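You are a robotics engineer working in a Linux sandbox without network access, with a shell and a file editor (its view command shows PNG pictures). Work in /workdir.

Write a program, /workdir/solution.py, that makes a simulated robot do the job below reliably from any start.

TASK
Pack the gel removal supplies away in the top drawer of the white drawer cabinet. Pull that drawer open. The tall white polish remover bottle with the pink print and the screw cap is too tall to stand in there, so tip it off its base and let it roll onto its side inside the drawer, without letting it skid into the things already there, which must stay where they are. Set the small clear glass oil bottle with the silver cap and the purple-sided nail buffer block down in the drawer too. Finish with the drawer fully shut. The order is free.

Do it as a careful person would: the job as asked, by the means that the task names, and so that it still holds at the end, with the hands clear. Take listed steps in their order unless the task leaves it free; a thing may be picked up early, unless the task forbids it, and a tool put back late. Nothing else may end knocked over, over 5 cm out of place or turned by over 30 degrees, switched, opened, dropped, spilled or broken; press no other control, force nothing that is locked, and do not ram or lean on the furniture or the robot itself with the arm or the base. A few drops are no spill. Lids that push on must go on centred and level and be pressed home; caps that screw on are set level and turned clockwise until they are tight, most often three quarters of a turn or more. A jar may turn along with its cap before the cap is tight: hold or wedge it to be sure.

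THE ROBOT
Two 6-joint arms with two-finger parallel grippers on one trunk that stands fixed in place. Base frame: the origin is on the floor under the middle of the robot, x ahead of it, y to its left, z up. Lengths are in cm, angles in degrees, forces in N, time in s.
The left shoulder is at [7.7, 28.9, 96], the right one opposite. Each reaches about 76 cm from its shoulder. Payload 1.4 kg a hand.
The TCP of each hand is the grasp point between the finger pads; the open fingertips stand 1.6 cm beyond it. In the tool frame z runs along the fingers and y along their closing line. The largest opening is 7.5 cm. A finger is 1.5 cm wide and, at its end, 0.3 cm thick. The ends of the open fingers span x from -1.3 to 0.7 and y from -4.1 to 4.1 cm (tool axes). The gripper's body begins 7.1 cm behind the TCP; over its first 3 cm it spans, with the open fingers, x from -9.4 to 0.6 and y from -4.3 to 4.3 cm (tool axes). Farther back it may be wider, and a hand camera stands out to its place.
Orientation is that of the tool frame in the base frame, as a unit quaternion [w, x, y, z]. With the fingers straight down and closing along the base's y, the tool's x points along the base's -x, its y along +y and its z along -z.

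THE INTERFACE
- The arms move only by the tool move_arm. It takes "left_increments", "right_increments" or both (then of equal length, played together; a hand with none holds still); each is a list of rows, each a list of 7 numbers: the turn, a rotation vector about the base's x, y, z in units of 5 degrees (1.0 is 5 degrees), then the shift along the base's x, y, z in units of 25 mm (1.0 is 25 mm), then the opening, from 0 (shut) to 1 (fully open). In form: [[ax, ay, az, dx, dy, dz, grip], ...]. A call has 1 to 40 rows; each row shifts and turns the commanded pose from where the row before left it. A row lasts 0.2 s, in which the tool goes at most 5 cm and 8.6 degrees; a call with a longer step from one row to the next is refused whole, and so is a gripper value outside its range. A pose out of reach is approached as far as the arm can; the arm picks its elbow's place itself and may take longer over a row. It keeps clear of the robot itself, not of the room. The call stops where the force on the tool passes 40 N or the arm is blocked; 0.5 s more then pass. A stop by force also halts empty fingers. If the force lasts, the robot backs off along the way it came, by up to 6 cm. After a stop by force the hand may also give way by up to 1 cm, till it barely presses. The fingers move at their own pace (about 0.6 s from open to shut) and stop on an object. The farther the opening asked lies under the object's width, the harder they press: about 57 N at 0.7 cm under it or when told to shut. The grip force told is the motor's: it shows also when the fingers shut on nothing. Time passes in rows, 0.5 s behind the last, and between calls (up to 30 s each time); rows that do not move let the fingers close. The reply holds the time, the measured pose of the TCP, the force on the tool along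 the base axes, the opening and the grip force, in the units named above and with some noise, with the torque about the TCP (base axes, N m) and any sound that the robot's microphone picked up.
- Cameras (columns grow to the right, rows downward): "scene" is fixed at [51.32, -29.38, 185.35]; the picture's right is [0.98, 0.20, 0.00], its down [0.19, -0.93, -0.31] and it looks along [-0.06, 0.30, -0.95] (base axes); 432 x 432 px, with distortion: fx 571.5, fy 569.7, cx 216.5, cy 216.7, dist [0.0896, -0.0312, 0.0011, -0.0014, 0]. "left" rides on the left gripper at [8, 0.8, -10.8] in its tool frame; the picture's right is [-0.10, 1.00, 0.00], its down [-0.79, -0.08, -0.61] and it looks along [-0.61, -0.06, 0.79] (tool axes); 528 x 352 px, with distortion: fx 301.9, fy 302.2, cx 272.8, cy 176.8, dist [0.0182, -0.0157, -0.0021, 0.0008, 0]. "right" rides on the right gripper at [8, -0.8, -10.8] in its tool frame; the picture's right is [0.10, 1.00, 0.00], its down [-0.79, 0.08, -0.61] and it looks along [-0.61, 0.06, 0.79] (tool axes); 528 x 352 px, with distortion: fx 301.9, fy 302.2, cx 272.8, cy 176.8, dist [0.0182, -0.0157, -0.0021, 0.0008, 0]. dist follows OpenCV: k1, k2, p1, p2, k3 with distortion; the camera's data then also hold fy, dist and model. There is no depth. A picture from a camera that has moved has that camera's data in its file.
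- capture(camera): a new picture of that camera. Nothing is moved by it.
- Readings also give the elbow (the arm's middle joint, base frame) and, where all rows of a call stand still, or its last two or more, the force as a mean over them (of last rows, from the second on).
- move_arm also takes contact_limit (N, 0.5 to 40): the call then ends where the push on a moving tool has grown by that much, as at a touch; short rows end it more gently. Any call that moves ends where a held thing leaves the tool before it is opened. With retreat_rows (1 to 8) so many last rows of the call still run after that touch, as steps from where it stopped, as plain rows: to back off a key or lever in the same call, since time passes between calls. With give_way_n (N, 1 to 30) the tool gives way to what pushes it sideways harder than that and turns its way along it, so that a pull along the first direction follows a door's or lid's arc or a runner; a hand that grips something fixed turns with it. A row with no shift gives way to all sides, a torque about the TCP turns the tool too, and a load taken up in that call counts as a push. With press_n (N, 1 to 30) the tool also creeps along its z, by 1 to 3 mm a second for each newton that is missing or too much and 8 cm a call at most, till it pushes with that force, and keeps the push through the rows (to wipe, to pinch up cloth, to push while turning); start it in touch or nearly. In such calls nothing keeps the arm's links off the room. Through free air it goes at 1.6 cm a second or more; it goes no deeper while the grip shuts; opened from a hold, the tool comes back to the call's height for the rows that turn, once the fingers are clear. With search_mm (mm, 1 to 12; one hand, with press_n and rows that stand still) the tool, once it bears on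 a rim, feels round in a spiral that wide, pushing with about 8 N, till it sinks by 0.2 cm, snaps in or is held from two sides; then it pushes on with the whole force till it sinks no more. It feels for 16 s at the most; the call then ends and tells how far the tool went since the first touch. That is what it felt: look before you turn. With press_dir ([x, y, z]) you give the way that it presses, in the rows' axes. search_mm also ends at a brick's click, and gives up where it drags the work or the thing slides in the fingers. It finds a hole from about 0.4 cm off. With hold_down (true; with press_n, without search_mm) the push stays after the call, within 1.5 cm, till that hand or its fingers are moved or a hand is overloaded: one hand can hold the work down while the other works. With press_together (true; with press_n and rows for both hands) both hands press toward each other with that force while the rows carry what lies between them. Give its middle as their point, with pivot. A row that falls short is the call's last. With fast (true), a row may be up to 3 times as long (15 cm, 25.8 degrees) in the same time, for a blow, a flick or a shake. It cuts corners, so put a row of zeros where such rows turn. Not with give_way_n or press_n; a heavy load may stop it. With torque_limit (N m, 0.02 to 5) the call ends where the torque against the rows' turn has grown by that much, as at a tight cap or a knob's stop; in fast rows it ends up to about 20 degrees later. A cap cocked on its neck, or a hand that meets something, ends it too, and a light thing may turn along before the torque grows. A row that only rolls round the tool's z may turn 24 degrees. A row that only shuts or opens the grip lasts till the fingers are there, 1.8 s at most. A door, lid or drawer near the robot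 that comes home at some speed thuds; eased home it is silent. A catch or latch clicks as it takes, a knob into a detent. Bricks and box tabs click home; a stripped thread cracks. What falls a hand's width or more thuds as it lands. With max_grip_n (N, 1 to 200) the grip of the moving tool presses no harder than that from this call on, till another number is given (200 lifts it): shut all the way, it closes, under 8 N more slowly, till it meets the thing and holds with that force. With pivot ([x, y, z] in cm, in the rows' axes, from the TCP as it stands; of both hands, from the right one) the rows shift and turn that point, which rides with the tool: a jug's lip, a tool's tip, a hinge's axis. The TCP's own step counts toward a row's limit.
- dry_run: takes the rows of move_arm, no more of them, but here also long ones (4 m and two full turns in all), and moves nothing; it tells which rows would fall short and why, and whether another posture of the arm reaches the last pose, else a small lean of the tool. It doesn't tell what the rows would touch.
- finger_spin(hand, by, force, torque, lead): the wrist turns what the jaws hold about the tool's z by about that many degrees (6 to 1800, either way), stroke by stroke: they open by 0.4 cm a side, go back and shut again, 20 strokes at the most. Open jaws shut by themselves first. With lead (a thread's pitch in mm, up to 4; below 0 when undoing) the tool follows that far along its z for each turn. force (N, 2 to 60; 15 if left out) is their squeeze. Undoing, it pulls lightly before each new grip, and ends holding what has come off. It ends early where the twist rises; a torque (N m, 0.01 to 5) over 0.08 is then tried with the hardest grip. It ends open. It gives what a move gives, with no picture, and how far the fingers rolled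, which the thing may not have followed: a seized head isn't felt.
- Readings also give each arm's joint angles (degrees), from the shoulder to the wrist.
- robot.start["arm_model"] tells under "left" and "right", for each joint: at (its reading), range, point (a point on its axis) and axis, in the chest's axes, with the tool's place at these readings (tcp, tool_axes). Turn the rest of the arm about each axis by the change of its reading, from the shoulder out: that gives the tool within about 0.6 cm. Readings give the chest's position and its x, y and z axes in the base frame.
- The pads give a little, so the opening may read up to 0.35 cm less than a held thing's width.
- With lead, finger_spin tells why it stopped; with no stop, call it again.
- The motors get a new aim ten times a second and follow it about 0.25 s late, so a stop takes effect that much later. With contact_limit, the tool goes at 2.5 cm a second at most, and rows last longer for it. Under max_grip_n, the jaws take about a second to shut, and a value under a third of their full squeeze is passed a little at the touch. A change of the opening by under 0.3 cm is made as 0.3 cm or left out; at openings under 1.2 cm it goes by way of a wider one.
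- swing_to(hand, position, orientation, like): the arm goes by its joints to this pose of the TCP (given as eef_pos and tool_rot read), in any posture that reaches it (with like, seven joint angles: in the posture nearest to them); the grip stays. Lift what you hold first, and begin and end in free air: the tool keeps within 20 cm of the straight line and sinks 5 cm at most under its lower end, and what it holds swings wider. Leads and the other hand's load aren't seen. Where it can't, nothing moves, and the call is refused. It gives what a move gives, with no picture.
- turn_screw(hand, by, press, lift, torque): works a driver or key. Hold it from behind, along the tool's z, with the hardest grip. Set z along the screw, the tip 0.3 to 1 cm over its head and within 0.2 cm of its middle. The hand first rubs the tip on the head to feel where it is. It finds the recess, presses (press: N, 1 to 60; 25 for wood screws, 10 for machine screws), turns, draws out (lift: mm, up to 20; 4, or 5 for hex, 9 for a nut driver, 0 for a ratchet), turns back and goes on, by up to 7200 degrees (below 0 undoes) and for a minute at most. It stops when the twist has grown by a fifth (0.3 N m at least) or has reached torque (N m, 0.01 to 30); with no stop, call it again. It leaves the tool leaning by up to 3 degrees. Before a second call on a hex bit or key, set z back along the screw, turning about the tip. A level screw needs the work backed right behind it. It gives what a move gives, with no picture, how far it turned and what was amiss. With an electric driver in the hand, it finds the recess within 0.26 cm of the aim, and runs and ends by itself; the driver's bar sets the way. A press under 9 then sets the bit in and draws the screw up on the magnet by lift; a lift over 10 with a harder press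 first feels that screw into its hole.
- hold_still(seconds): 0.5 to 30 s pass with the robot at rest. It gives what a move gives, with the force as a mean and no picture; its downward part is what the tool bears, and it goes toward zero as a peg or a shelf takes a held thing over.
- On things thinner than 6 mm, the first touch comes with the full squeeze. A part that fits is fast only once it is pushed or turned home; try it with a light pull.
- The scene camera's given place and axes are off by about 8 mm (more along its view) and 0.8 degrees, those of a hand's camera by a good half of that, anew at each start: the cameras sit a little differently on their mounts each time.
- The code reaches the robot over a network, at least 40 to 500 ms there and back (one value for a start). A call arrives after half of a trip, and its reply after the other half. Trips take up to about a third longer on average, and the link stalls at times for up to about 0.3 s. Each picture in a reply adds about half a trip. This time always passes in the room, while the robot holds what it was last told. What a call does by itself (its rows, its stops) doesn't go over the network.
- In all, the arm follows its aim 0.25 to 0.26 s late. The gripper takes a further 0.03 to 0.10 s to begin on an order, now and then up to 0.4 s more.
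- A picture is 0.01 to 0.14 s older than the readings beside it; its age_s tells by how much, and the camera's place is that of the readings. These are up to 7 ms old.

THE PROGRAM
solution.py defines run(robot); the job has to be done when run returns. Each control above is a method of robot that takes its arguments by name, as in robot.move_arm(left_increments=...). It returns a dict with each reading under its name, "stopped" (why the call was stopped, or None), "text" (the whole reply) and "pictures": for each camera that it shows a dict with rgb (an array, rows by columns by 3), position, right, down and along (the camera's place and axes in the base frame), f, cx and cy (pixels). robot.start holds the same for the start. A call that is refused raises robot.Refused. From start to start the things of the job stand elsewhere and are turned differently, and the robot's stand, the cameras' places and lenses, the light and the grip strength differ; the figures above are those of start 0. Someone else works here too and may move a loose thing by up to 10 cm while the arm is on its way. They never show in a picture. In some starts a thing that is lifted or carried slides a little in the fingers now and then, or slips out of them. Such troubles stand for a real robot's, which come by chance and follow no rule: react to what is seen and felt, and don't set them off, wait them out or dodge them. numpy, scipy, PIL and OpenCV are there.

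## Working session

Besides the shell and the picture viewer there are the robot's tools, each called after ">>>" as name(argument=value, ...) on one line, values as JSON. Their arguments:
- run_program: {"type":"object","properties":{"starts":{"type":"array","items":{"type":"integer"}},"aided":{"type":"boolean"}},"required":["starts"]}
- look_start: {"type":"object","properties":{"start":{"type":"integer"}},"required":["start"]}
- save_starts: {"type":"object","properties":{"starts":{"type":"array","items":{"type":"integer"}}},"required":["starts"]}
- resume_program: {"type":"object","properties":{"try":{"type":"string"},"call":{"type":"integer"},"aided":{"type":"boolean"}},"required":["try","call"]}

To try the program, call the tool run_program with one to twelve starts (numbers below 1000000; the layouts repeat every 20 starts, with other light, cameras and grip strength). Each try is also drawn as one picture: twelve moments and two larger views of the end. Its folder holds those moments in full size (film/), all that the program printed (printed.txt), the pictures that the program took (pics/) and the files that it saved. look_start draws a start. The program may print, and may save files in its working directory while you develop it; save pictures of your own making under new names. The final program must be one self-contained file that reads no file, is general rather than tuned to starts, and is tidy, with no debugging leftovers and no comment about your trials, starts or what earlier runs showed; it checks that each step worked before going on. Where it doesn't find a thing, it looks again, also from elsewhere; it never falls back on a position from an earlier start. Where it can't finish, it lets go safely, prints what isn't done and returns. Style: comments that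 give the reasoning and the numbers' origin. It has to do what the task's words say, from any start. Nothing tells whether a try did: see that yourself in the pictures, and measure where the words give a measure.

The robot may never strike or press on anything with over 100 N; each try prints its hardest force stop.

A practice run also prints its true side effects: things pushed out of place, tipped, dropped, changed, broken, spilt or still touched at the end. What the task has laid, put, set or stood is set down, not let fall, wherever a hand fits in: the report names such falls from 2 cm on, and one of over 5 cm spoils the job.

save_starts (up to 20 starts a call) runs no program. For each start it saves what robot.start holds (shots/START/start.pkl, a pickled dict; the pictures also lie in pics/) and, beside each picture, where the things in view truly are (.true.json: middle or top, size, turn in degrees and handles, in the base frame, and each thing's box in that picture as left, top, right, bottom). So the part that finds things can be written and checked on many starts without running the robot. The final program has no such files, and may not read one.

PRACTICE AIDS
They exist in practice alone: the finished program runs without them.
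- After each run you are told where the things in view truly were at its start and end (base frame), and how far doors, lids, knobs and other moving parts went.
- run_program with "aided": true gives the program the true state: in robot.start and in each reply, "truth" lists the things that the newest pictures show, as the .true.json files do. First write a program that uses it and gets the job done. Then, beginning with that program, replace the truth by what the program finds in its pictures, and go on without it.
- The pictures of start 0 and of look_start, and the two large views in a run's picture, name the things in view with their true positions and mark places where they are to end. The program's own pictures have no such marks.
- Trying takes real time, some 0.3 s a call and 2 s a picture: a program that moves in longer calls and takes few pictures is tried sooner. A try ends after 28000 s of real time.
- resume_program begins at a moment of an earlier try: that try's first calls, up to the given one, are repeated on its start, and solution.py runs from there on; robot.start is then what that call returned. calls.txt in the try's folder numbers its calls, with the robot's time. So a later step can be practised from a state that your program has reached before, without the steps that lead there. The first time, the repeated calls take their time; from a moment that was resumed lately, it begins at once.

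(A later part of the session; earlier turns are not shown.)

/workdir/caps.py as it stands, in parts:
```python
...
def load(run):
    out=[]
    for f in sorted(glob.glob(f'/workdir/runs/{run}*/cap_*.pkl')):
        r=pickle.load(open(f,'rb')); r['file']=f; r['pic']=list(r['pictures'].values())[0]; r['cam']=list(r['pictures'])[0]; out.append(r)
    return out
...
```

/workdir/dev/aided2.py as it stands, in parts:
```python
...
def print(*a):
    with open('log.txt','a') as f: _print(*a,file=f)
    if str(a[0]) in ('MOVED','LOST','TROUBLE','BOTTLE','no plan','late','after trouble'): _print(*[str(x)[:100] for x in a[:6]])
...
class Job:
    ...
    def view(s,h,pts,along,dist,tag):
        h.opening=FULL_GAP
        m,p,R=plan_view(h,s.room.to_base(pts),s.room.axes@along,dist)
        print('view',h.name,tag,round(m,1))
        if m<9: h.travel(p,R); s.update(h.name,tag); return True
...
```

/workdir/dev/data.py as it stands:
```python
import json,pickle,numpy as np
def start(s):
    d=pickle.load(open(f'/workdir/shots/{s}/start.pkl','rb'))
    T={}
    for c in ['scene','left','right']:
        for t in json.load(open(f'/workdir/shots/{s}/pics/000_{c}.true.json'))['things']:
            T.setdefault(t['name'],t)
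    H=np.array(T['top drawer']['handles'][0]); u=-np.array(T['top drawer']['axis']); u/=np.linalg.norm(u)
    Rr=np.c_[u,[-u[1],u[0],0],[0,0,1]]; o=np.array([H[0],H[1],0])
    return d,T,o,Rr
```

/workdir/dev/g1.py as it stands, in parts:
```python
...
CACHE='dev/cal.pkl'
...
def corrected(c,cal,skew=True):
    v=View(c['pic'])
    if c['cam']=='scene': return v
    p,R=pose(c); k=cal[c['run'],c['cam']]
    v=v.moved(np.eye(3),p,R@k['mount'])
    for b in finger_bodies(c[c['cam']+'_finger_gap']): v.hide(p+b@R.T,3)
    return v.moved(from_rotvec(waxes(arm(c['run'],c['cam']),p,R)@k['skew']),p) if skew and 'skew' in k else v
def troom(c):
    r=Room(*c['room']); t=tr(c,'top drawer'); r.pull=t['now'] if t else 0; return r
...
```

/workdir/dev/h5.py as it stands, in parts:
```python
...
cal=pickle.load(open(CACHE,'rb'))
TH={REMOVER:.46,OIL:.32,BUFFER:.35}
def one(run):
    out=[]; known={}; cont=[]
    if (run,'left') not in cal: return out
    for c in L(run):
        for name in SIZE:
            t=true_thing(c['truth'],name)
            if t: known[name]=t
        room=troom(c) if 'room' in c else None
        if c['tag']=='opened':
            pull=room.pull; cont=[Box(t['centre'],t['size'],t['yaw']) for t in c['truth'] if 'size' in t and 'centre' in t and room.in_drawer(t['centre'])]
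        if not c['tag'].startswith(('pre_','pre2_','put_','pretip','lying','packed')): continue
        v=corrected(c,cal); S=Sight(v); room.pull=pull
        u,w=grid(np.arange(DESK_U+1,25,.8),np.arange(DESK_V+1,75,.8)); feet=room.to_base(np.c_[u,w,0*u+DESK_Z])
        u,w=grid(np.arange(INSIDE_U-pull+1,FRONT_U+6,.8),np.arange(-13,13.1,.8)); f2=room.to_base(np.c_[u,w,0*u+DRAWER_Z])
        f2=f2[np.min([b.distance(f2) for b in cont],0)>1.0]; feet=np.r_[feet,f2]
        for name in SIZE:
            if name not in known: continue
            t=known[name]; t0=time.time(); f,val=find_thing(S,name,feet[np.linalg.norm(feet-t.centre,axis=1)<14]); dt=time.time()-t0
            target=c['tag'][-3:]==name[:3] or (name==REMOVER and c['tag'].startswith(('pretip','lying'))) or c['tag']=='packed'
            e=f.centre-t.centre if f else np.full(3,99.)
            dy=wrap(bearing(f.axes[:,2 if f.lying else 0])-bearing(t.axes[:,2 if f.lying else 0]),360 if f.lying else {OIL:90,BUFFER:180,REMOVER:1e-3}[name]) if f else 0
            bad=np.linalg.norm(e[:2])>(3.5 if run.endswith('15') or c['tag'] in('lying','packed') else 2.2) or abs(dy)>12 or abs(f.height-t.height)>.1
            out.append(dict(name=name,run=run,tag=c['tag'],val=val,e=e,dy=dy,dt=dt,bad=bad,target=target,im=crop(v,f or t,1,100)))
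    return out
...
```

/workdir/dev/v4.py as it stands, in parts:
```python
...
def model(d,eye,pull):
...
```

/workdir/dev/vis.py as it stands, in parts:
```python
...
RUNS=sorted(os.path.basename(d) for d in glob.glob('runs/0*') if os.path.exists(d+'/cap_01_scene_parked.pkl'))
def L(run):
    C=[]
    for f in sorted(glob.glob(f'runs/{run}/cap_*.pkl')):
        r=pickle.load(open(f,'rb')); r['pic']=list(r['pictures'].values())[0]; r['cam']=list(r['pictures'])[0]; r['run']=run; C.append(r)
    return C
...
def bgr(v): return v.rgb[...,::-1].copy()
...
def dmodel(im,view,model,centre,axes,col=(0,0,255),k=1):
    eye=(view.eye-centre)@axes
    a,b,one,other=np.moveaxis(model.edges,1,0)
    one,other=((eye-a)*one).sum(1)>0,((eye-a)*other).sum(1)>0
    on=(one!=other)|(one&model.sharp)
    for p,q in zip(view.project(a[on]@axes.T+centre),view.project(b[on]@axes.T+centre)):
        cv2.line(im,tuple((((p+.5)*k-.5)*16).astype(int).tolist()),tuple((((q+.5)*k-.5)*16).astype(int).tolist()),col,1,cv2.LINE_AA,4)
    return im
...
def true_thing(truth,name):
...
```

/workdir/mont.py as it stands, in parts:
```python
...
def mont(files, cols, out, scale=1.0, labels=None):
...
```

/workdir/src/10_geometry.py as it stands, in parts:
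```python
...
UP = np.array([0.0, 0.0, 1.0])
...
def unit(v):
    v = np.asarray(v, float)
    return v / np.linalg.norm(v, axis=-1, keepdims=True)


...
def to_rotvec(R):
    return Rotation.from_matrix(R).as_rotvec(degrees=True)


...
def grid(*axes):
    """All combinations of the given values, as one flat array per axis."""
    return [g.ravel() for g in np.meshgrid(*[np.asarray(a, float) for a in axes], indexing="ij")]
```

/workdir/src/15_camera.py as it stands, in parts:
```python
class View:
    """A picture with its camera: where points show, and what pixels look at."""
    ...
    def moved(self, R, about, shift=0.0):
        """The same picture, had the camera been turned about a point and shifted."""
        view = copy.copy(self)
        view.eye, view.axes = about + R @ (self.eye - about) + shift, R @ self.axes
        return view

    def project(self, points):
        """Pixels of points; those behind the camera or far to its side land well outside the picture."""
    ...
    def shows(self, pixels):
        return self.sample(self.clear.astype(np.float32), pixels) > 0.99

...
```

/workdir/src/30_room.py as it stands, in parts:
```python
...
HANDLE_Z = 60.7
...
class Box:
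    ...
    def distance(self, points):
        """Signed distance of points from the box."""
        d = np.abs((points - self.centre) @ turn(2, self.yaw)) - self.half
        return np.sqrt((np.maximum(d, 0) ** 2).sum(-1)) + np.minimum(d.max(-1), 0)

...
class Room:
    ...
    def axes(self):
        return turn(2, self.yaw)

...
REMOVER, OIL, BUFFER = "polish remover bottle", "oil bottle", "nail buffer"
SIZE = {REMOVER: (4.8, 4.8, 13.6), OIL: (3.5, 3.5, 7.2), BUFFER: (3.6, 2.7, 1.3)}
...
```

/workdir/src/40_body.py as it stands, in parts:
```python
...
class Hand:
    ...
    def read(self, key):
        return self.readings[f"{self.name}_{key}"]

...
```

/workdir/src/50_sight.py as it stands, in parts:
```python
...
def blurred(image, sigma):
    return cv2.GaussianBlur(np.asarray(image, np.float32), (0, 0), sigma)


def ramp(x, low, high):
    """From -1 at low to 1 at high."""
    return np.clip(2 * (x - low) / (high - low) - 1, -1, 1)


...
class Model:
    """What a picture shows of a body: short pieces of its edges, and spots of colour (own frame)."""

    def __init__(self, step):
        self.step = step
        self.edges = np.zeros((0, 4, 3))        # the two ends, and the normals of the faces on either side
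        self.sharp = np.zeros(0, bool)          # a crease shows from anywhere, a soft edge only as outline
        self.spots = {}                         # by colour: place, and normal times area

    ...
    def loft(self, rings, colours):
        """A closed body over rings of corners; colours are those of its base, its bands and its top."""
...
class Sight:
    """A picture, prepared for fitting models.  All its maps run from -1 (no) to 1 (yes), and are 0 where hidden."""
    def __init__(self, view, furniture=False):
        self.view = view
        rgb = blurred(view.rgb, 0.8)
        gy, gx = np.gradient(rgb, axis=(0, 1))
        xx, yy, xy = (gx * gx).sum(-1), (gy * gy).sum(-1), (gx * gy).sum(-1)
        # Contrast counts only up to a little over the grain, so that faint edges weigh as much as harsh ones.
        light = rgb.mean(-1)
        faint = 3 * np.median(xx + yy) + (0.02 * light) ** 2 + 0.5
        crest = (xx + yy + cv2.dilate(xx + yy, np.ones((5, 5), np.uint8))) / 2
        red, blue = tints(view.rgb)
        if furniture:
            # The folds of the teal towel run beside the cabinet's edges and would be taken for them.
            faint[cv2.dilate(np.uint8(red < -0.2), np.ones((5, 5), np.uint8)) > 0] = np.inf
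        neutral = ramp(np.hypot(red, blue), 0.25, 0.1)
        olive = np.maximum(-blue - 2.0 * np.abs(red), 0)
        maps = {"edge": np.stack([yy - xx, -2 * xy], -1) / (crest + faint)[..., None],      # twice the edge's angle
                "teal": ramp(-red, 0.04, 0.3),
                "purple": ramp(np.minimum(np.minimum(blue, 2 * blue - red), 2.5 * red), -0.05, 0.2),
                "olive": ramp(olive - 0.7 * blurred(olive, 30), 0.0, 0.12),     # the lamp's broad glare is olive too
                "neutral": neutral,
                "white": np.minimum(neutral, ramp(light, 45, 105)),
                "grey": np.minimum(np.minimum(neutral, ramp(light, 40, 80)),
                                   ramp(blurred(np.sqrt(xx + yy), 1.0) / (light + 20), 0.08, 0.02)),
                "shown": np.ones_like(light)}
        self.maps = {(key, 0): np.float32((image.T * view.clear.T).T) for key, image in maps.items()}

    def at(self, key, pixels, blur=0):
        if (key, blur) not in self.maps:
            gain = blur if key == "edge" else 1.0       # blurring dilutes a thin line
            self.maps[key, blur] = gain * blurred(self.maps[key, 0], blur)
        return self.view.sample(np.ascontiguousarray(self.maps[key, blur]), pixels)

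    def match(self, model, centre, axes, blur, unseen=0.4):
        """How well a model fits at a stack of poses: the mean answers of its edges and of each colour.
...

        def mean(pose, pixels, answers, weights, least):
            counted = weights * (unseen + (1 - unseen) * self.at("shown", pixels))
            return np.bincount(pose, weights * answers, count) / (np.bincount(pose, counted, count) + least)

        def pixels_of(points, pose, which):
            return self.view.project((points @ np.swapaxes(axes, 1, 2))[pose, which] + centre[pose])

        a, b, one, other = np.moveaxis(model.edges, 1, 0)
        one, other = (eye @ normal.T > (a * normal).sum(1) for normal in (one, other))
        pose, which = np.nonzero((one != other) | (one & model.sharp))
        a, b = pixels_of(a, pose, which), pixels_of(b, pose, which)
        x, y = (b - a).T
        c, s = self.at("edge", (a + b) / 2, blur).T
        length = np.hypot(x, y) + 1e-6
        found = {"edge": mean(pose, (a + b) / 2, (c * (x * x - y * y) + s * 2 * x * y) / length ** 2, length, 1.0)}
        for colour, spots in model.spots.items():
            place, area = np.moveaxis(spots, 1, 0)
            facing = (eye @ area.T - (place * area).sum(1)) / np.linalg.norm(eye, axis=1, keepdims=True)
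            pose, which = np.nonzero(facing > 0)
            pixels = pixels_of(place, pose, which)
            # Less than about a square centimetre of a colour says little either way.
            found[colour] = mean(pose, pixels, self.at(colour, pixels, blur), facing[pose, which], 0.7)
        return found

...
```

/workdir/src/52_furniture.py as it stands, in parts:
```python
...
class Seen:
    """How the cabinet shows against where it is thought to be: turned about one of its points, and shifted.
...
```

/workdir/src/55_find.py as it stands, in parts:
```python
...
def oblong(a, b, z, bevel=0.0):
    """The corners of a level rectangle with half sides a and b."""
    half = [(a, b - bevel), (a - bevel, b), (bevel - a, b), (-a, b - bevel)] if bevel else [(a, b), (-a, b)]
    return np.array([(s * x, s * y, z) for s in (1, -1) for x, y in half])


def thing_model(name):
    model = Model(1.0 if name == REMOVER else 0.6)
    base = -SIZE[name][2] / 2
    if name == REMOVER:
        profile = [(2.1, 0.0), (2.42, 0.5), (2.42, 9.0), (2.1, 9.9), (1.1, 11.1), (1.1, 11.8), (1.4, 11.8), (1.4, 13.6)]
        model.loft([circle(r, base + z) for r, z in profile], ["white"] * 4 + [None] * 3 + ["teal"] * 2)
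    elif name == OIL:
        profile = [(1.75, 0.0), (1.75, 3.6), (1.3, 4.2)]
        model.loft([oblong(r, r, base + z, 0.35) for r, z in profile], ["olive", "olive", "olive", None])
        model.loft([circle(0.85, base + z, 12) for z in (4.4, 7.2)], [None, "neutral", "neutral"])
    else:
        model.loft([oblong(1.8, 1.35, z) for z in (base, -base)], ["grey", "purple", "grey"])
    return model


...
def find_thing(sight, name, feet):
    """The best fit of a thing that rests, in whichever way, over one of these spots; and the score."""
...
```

View /workdir/view/a.png

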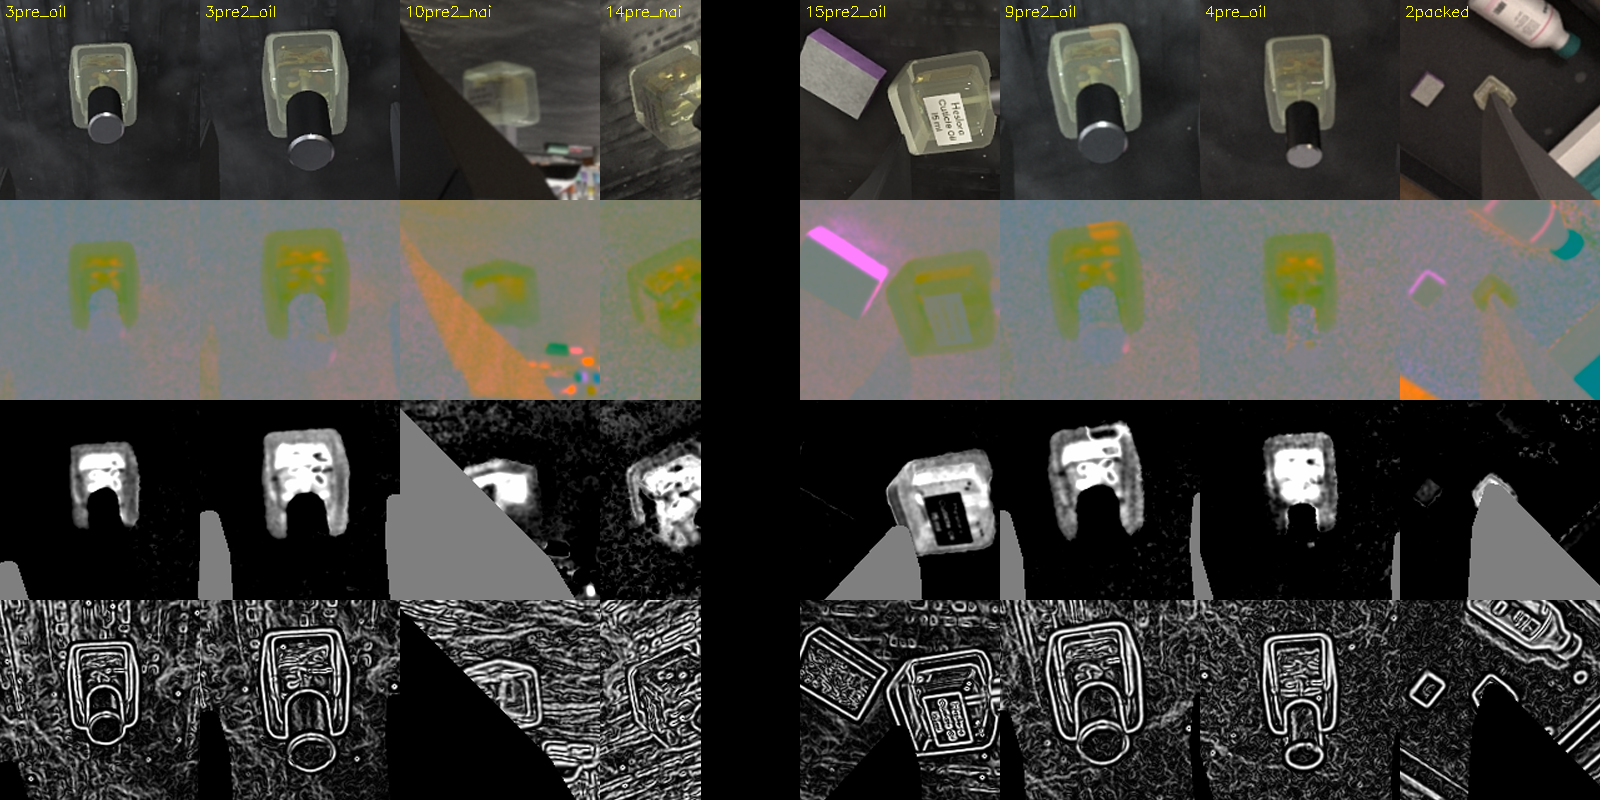

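```bash
cd /workdir && cat > dev/h7.py <<'EOF'
import sys; sys.path[:0]=['dev','.']
from g1 import *
cal=pickle.load(open(CACHE,'rb'))
D=[]
for run in RUNS:
    if (run,'left') not in cal or run.endswith('15'): continue
    for c in L(run):
        if c['tag'] in ('pre_oil','pre2_oil'):
            t=true_thing(c['truth'],OIL); v=corrected(c,cal); S=Sight(v)
            f,val=find_thing(S,OIL,t.centre-UP*3.6+np.stack(grid(np.arange(-2,2.1,.5),np.arange(-2,2.1,.5),[0]),-1))
            if val>.4 and not f.lying: D.append((S,f))
print(len(D))
def ev(m,blur=1.2): return np.mean([S.match(m,f.centre[None],f.axes[None],blur)['edge'][0] for S,f in D])
def mk(r,z0,z1,bev):
    m=Model(.6); m.loft([oblong(r,r,-3.6+z,bev) for z in (z0,z1)],[None]*3); return m
for r in (1.2,1.3,1.35,1.4,1.45,1.5):
    print(r,[round(ev(mk(r,z0,3.4,.2)),2) for z0 in (.2,.3,.4,.5,.6,.7,.8,1)])
for z1 in (2.6,3,3.3,3.6,3.9): print(z1,[round(ev(mk(1.4,.5,z1,b)),3) for b in (.05,.2,.35)])
ims=[]
for S,f in D[::3][:12]:
    k=3; im=cv2.resize(bgr(S.view),None,fx=k,fy=k,interpolation=cv2.INTER_CUBIC); im=np.uint8(np.clip(im*1.6,0,255)); dmodel(im,S.view,MODELS[OIL],f.centre,f.axes,k=k); dmodel(im,S.view,mk(1.4,.5,3.4,.2),f.centre,f.axes,(0,255,0),k=k)
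    x,y=(S.view.project(f.centre)*k).astype(int); h=200; ims.append(cv2.copyMakeBorder(im,h,h,h,h,0)[y:y+2*h,x:x+2*h].copy())
mont(ims,4,'view/a.png',1,['']*12)
EOF
python dev/h7.py
```

```text
47
1.2 [np.float64(0.19), np.float64(0.19), np.float64(0.19), np.float64(0.2), np.float64(0.2), np.float64(0.2), np.float64(0.2), np.float64(0.19)]
1.3 [np.float64(0.22), np.float64(0.22), np.float64(0.22), np.float64(0.23), np.float64(0.24), np.float64(0.24), np.float64(0.24), np.float64(0.22)]
1.35 [np.float64(0.22), np.float64(0.21), np.float64(0.21), np.float64(0.21), np.float64(0.22), np.float64(0.22), np.float64(0.23), np.float64(0.22)]
1.4 [np.float64(0.22), np.float64(0.21), np.float64(0.2), np.float64(0.19), np.float64(0.2), np.float64(0.2), np.float64(0.21), np.float64(0.2)]
1.45 [np.float64(0.22), np.float64(0.21), np.float64(0.19), np.float64(0.18), np.float64(0.18), np.float64(0.18), np.float64(0.19), np.float64(0.19)]
1.5 [np.float64(0.22), np.float64(0.21), np.float64(0.19), np.float64(0.17), np.float64(0.16), np.float64(0.16), np.float64(0.17), np.float64(0.17)]
2.6 [np.float64(0.225), np.float64(0.213), np.float64(0.202)]
3 [np.float64(0.203), np.float64(0.208), np.float64(0.213)]
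3.3 [np.float64(0.191), np.float64(0.198), np.float64(0.205)]
3.6 [np.float64(0.175), np.float64(0.177), np.float64(0.181)]
3.9 [np.float64(0.172), np.float64(0.171), np.float64(0.173)]
```

View /workdir/view/a.png

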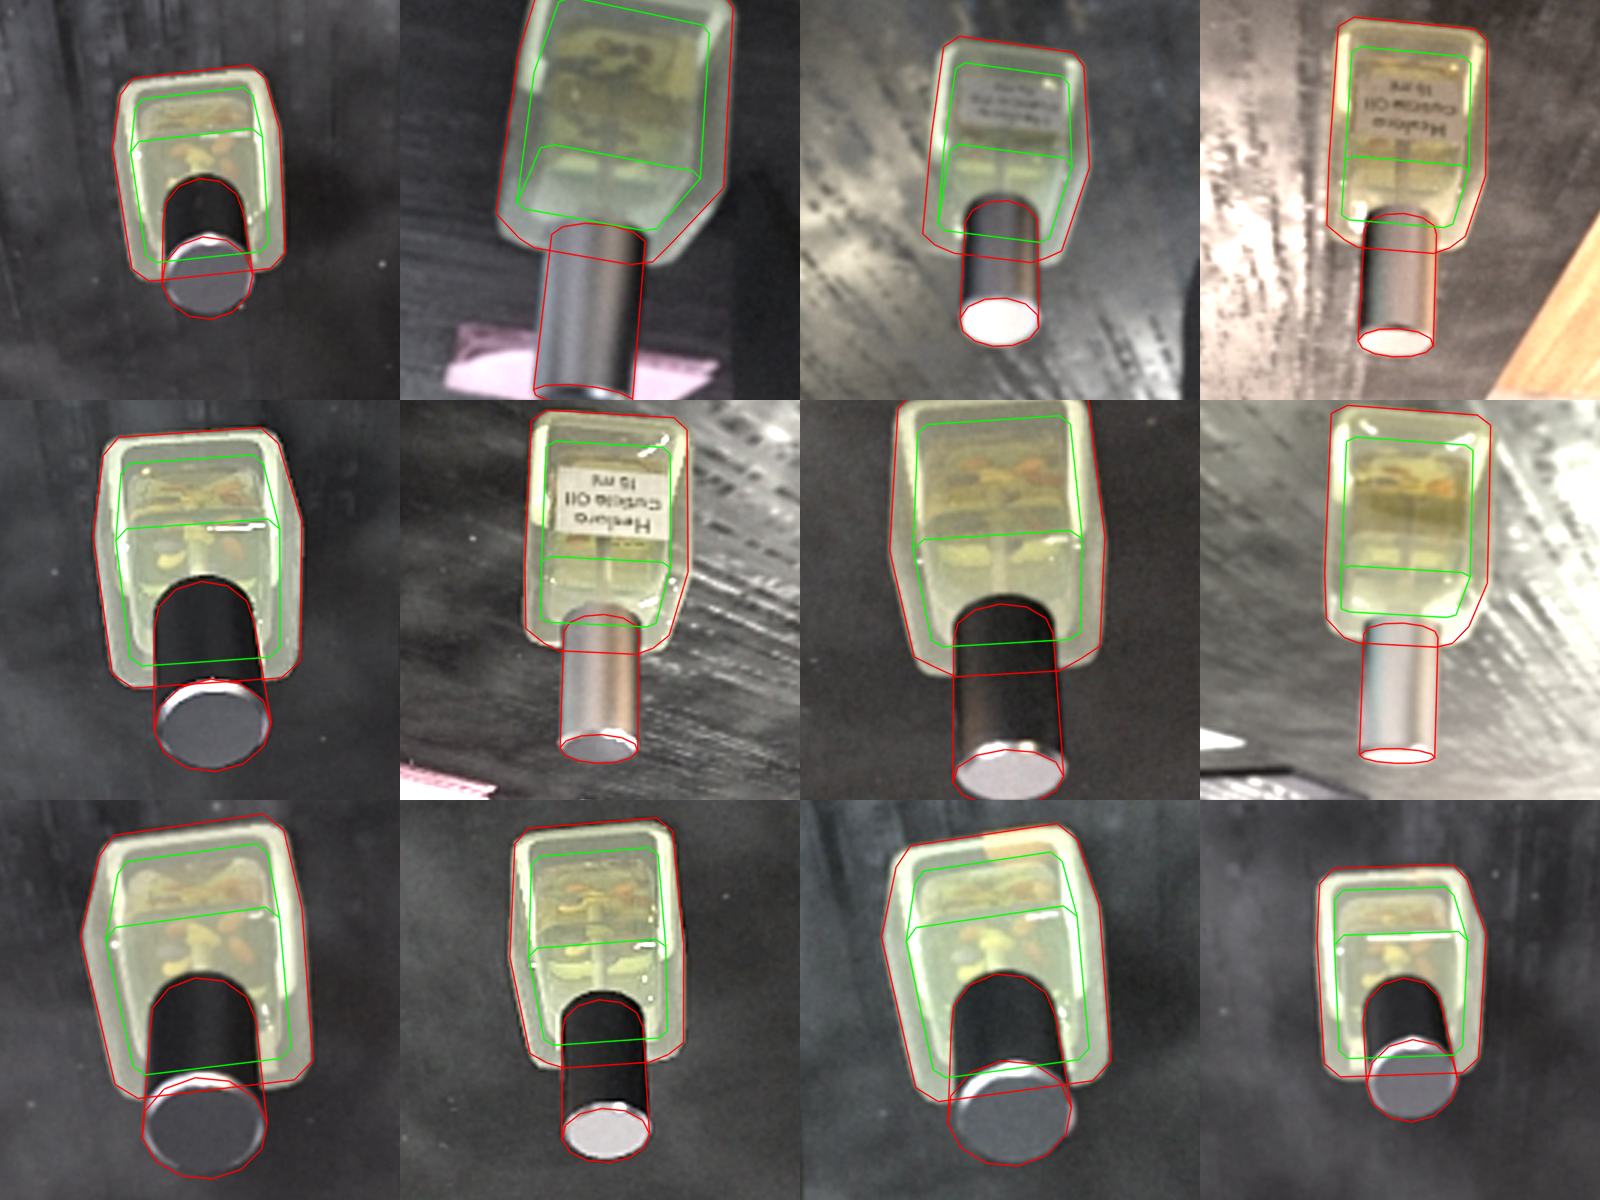

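```bash
cd /workdir && python - <<'EOF'
s=open('src/50_sight.py').read()
s=s.replace('''    def __init__(self, step):
        self.step = step
''','''    def __init__(self, step, own=None):
        self.step = step
        self.own = own                          # a colour that ends at the body's outline
''')
s=s.replace('''        a, b, one, other = np.moveaxis(model.edges, 1, 0)
        one, other = (eye @ normal.T > (a * normal).sum(1) for normal in (one, other))
        pose, which = np.nonzero((one != other) | (one & model.sharp))
        a, b = pixels_of(a, pose, which), pixels_of(b, pose, which)
        x, y = (b - a).T
        c, s = self.at("edge", (a + b) / 2, blur).T
        length = np.hypot(x, y) + 1e-6
        found = {"edge": mean(pose, (a + b) / 2, (c * (x * x - y * y) + s * 2 * x * y) / length ** 2, length, 1.0)}
''','''        start, end, *normals = np.moveaxis(model.edges, 1, 0)
        one, other = (eye @ normal.T > (start * normal).sum(1) for normal in normals)
        pose, which = np.nonzero((one != other) | (one & model.sharp))
        a, b = pixels_of(start, pose, which), pixels_of(end, pose, which)
        x, y = (b - a).T
        c, s = self.at("edge", (a + b) / 2, blur).T
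        length = np.hypot(x, y) + 1e-6
        found = {"edge": mean(pose, (a + b) / 2, (c * (x * x - y * y) + s * 2 * x * y) / length ** 2, length, 1.0)}
        if model.own:
            pixels = pixels_of((start + end) / 2 + 0.35 * unit(sum(normals)), pose, which)
            found["round it"] = mean(pose, pixels, -self.at(model.own, pixels, blur), length * (one != other)[pose, which], 1.0)
''')
s=s.replace('ramp(olive - 0.7 * blurred(olive, 30), 0.0, 0.12)','ramp(olive - 0.7 * blurred(olive, 30), 0.0, 0.09)')
open('src/50_sight.py','w').write(s)
s=open('src/55_find.py').read()
s=s.replace('Model(1.0 if name == REMOVER else 0.6)','Model(1.0) if name == REMOVER else Model(0.6, "olive" if name == OIL else "grey")')
s=s.replace('profile = [(1.75, 0.0), (1.75, 3.6), (1.3, 4.2)]','profile = [(1.75, 0.0), (1.75, 3.7), (1.4, 4.25)]')
open('src/55_find.py','w').write(s)
s=open('dev/h5.py').read()
s=s.replace("            if name not in known: continue\n","            if name not in known or name[:3] not in sys.argv[1]: continue\n").replace("'lying','packed')): continue","'lying','packed','desk')): continue").replace("room.pull=pull\n","room.pull=pull if cont else 0\n").replace("        f2=f2[np.min([b.distance(f2) for b in cont],0)>1.0]; feet=np.r_[feet,f2]","        if cont: f2=f2[np.min([b.distance(f2) for b in cont],0)>1.0]; feet=np.r_[feet,f2]").replace("out=[]; known={}; cont=[]","out=[]; known={}; cont=[]; pull=30").replace("or c['tag']=='packed'","or c['tag'] in ('packed','desk0','desk1')").replace("3.5 if run.endswith('15')","5.5 if run.endswith('15') else 3.5 if 0").replace("TH={REMOVER:.46,OIL:.32,BUFFER:.35}","TH={REMOVER:.44,OIL:.40,BUFFER:.40}")
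open('dev/h5.py','w').write(s)
EOF
export OMP_NUM_THREADS=1 OPENBLAS_NUM_THREADS=1; time python dev/h5.py oil,nai
```

```text
desk0 oil 15 of 18 err [-0.01  0.31  0.19] [0.5  0.48 0.12] yaw 2.5 score [0.25 0.35 0.38 0.55]
desk0 nai 17 of 18 err [ 0.25  0.49 -0.26] [0.3  0.29 0.12] yaw 0.7 score [0.49 0.52 0.53 0.67]
desk1 oil 17 of 19 err [-0.21  0.25  0.16] [0.65 0.58 0.2 ] yaw 1.4 score [0.34 0.41 0.41 0.59]
desk1 nai 16 of 19 err [ 0.02  0.49 -0.54] [0.69 0.48 0.21] yaw 1.2 score [0.42 0.42 0.54 0.66]
packed oil 16 of 17 err [-0.45 -0.15  0.34] [0.24 0.67 0.23] yaw 1.5 score [0.44 0.48 0.49 0.6 ]
packed nai 17 of 17 err [-0.29 -0.11 -0.15] [0.27 0.56 0.12] yaw 0.8 score [0.3  0.52 0.52 0.63]
pre2_nai nai 33 of 35 err [ 0.11  0.13 -0.09] [0.59 0.66 0.32] yaw 0.9 score [0.54 0.57 0.58 0.74]
pre2_oil oil 32 of 32 err [-0.03  0.32  0.25] [0.98 0.66 0.34] yaw 2.1 score [0.38 0.4  0.42 0.61]
pre_nai nai 36 of 36 err [-0.01  0.29 -0.16] [0.6  0.68 0.29] yaw 1.5 score [0.49 0.54 0.55 0.75]
pre_oil oil 32 of 32 err [-0.04  0.38  0.31] [0.94 0.59 0.32] yaw 1.6 score [0.4  0.41 0.42 0.62]
put_nai nai 26 of 26 err [ 0.06  0.11 -0.06] [0.18 0.48 0.29] yaw 0.8 score [0.46 0.48 0.48 0.79]
put_oil oil 25 of 29 err [0.1  0.07 0.37] [0.35 0.45 0.3 ] yaw 2.7 score [0.36 0.41 0.42 0.58]
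miss 009_start0 desk1 oil 0.34 [0.82 0.15 0.26] -3
miss 013_start1 desk0 oil 0.23 [12.87  0.13 -1.82] -61
FALSE 013_start1 put_oil oil 0.43 [1.31 0.32 0.15] -12
miss 016_start1 desk0 oil 0.24 [12.45 -0.11 -1.64] -61
miss 016_start2 desk1 nai 0.24 [12.45 -3.56  0.49] 7
miss 016_start2 packed oil 0.32 [-0.65 -1.88 -1.96] -98
miss 016_start3 pre_oil oil 0.40 [-0.26  1.6   0.99] 0
miss 016_start3 pre2_oil oil 0.38 [-0.27  1.74  0.89] -4
FALSE 017_start10 pre2_nai oil 0.39 [ 3.74  7.2  -1.74] 140
miss 017_start11 desk0 oil 0.18 [ 9.78 -1.49 -2.16] 34
miss 017_start11 put_oil oil 0.36 [ 1.37  0.37 -0.65] -11
miss 017_start4 desk1 nai 0.21 [8.24 8.32 0.62] -25
miss 017_start5 put_oil oil 0.22 [ 3.56  1.98 -0.46] 17
miss 017_start6 pre2_nai nai 0.14 [12.19  0.76 -0.27] 26
miss 017_start8 pre2_nai nai 0.20 [ 1.65  7.15 -0.31] -57
miss 017_start9 desk1 oil 0.26 [-6.82 -5.15  0.28] -6
miss 017_start9 put_oil oil 0.24 [ 2.41 -1.61 -0.86] -4
FALSE 018_start10 pre2_nai oil 0.40 [ 2.41  5.58 -1.39] 146
miss 018_start12 desk0 oil 0.25 [ 0.82  0.31 -0.02] 5
miss 018_start12 desk1 oil 0.22 [-3.7  -9.4  -0.04] -25
miss 018_start13 desk1 nai 0.21 [11.84 -4.82  0.64] 48
miss 018_start15 desk0 oil 0.38 [-1.09  1.69  0.03] 2
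miss 018_start15 desk0 nai 0.17 [  1.42 -12.12   0.23] -6
FALSE 018_start15 put_oil oil 0.39 [-0.71  9.32 -0.9 ] -2
miss 018_start15 packed nai 0.30 [ 0.52 -0.7  -0.05] -1
miss 018_start16 desk0 oil 0.35 [0.06 0.31 0.23] -1
real	2m58.693s
user	5m25.962s
sys	0m0.539s
```

```bash
cd /workdir; cat > dev/h8.py <<'EOF'
import sys; sys.path[:0]=['dev','.']
from g1 import *
cal=pickle.load(open(CACHE,'rb'))
E=[]; SH={}
for run in RUNS[-12:]:
    d=start(int(run.split('start')[1]))[0]
    for c in L(run):
        if c['cam']=='scene': continue
        h=c['cam']; w,x,y,z=d[h+'_tool_rot']; R0=Rotation.from_quat([x,y,z,w]).as_matrix(); p0=np.array(d[h+'_eef_pos'])
        cam=View(d['pictures'][h]).moved(R0.T,p0,-p0); p,R=pose(c); a=cam.moved(R,np.zeros(3),p); b=View(c['pic'])
        E.append((np.linalg.norm(a.eye-b.eye),np.linalg.norm(to_rotvec(a.axes@b.axes.T))))
        for name in SIZE:
            if c['tag'] in ('pre_'+name[:3],'pre2_'+name[:3]) or (c['tag']=='pretip0' and name==REMOVER):
                t=true_thing(c['truth'],name); v=corrected(c,cal)
                if t: SH.setdefault(c['tag'],[]).append(v.shows(v.project(t.centre+MODELS[name].edges[:,0]@t.axes.T)).mean())
        if c['tag']=='shut':
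            room=troom(c); s=Seen(corrected(c,cal),room,(0,0,HANDLE_Z),2.5,(-2,0,2),np.arange(0,4.1,.5))
            print(run,h,'true',room.pull,'seen %.2f score %.2f'%(s.pull,s.score),s.shift)
print(np.percentile(E,[50,90,99,100],axis=0))
for k,v in SH.items(): print(k,np.sort(v)[:6])
print([k for k in c.keys()]); print(c['text'][-400:])
EOF
python dev/h8.py
```

```text
017_start4 right true -0.0 seen -0.11 score 0.44 [ 0.02 -0.25 -0.21]
017_start5 right true 0.0 seen -0.07 score 0.50 [0.07 0.05 0.26]
017_start6 right true 0.01 seen -0.12 score 0.45 [ 0.18 -0.81  0.12]
017_start7 right true 0.01 seen -0.13 score 0.49 [-0.06 -0.47  0.01]
017_start8 right true 0.0 seen -0.11 score 0.47 [-0.08 -0.8  -0.53]
017_start9 right true 0.0 seen -0.10 score 0.47 [ 0.06 -0.55 -0.58]
018_start10 right true -0.0 seen -0.15 score 0.45 [ 0.05 -0.97 -0.18]
018_start12 right true 0.01 seen -0.11 score 0.47 [ 0.05 -0.76 -0.35]
018_start13 right true -0.0 seen -0.10 score 0.44 [-0.23  0.29  0.02]
018_start14 right true -0.0 seen -0.11 score 0.42 [-0.09 -0.46 -0.36]
018_start15 left true 0.0 seen -0.17 score 0.48 [-0.4  -0.91  0.31]
018_start16 right true 0.01 seen -0.03 score 0.42 [0.21 0.16 0.25]
[[0.05 0.12]
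 [0.09 0.19]
 [0.14 0.26]
 [0.16 0.35]]
pre_pol [0.79 0.86 0.89 0.91 0.91 0.93]
pre2_pol [0.8  0.95 0.95 0.96 0.97 0.97]
pretip0 [0.83 0.87 0.9  0.92 0.93 0.93]
pre_nai [1. 1. 1. 1. 1. 1.]
pre2_nai [0.23 0.29 1.   1.   1.   1.  ]
pre_oil [1. 1. 1. 1. 1. 1.]
pre2_oil [0.95 1.   1.   1.   1.   1.  ]
['stopped', 'text', 'time_s', 'left_eef_pos', 'left_tool_rot', 'left_contact_force', 'left_wrist_torque', 'left_finger_gap', 'left_grasp_force', 'left_joint angles', 'left_elbow', 'right_eef_pos', 'right_tool_rot', 'right_contact_force', 'right_wrist_torque', 'right_finger_gap', 'right_grasp_force', 'right_joint angles', 'right_elbow', 'chest position', 'chest axes', 'truth', 'pictures', "left joints allow a turn about the tool's z of", "right joints allow a turn about the tool's z of", 'left_mean force', 'right_mean force', 'heard', 'taken', 'tag', 'room', 'pic', 'cam', 'run']
taken
```

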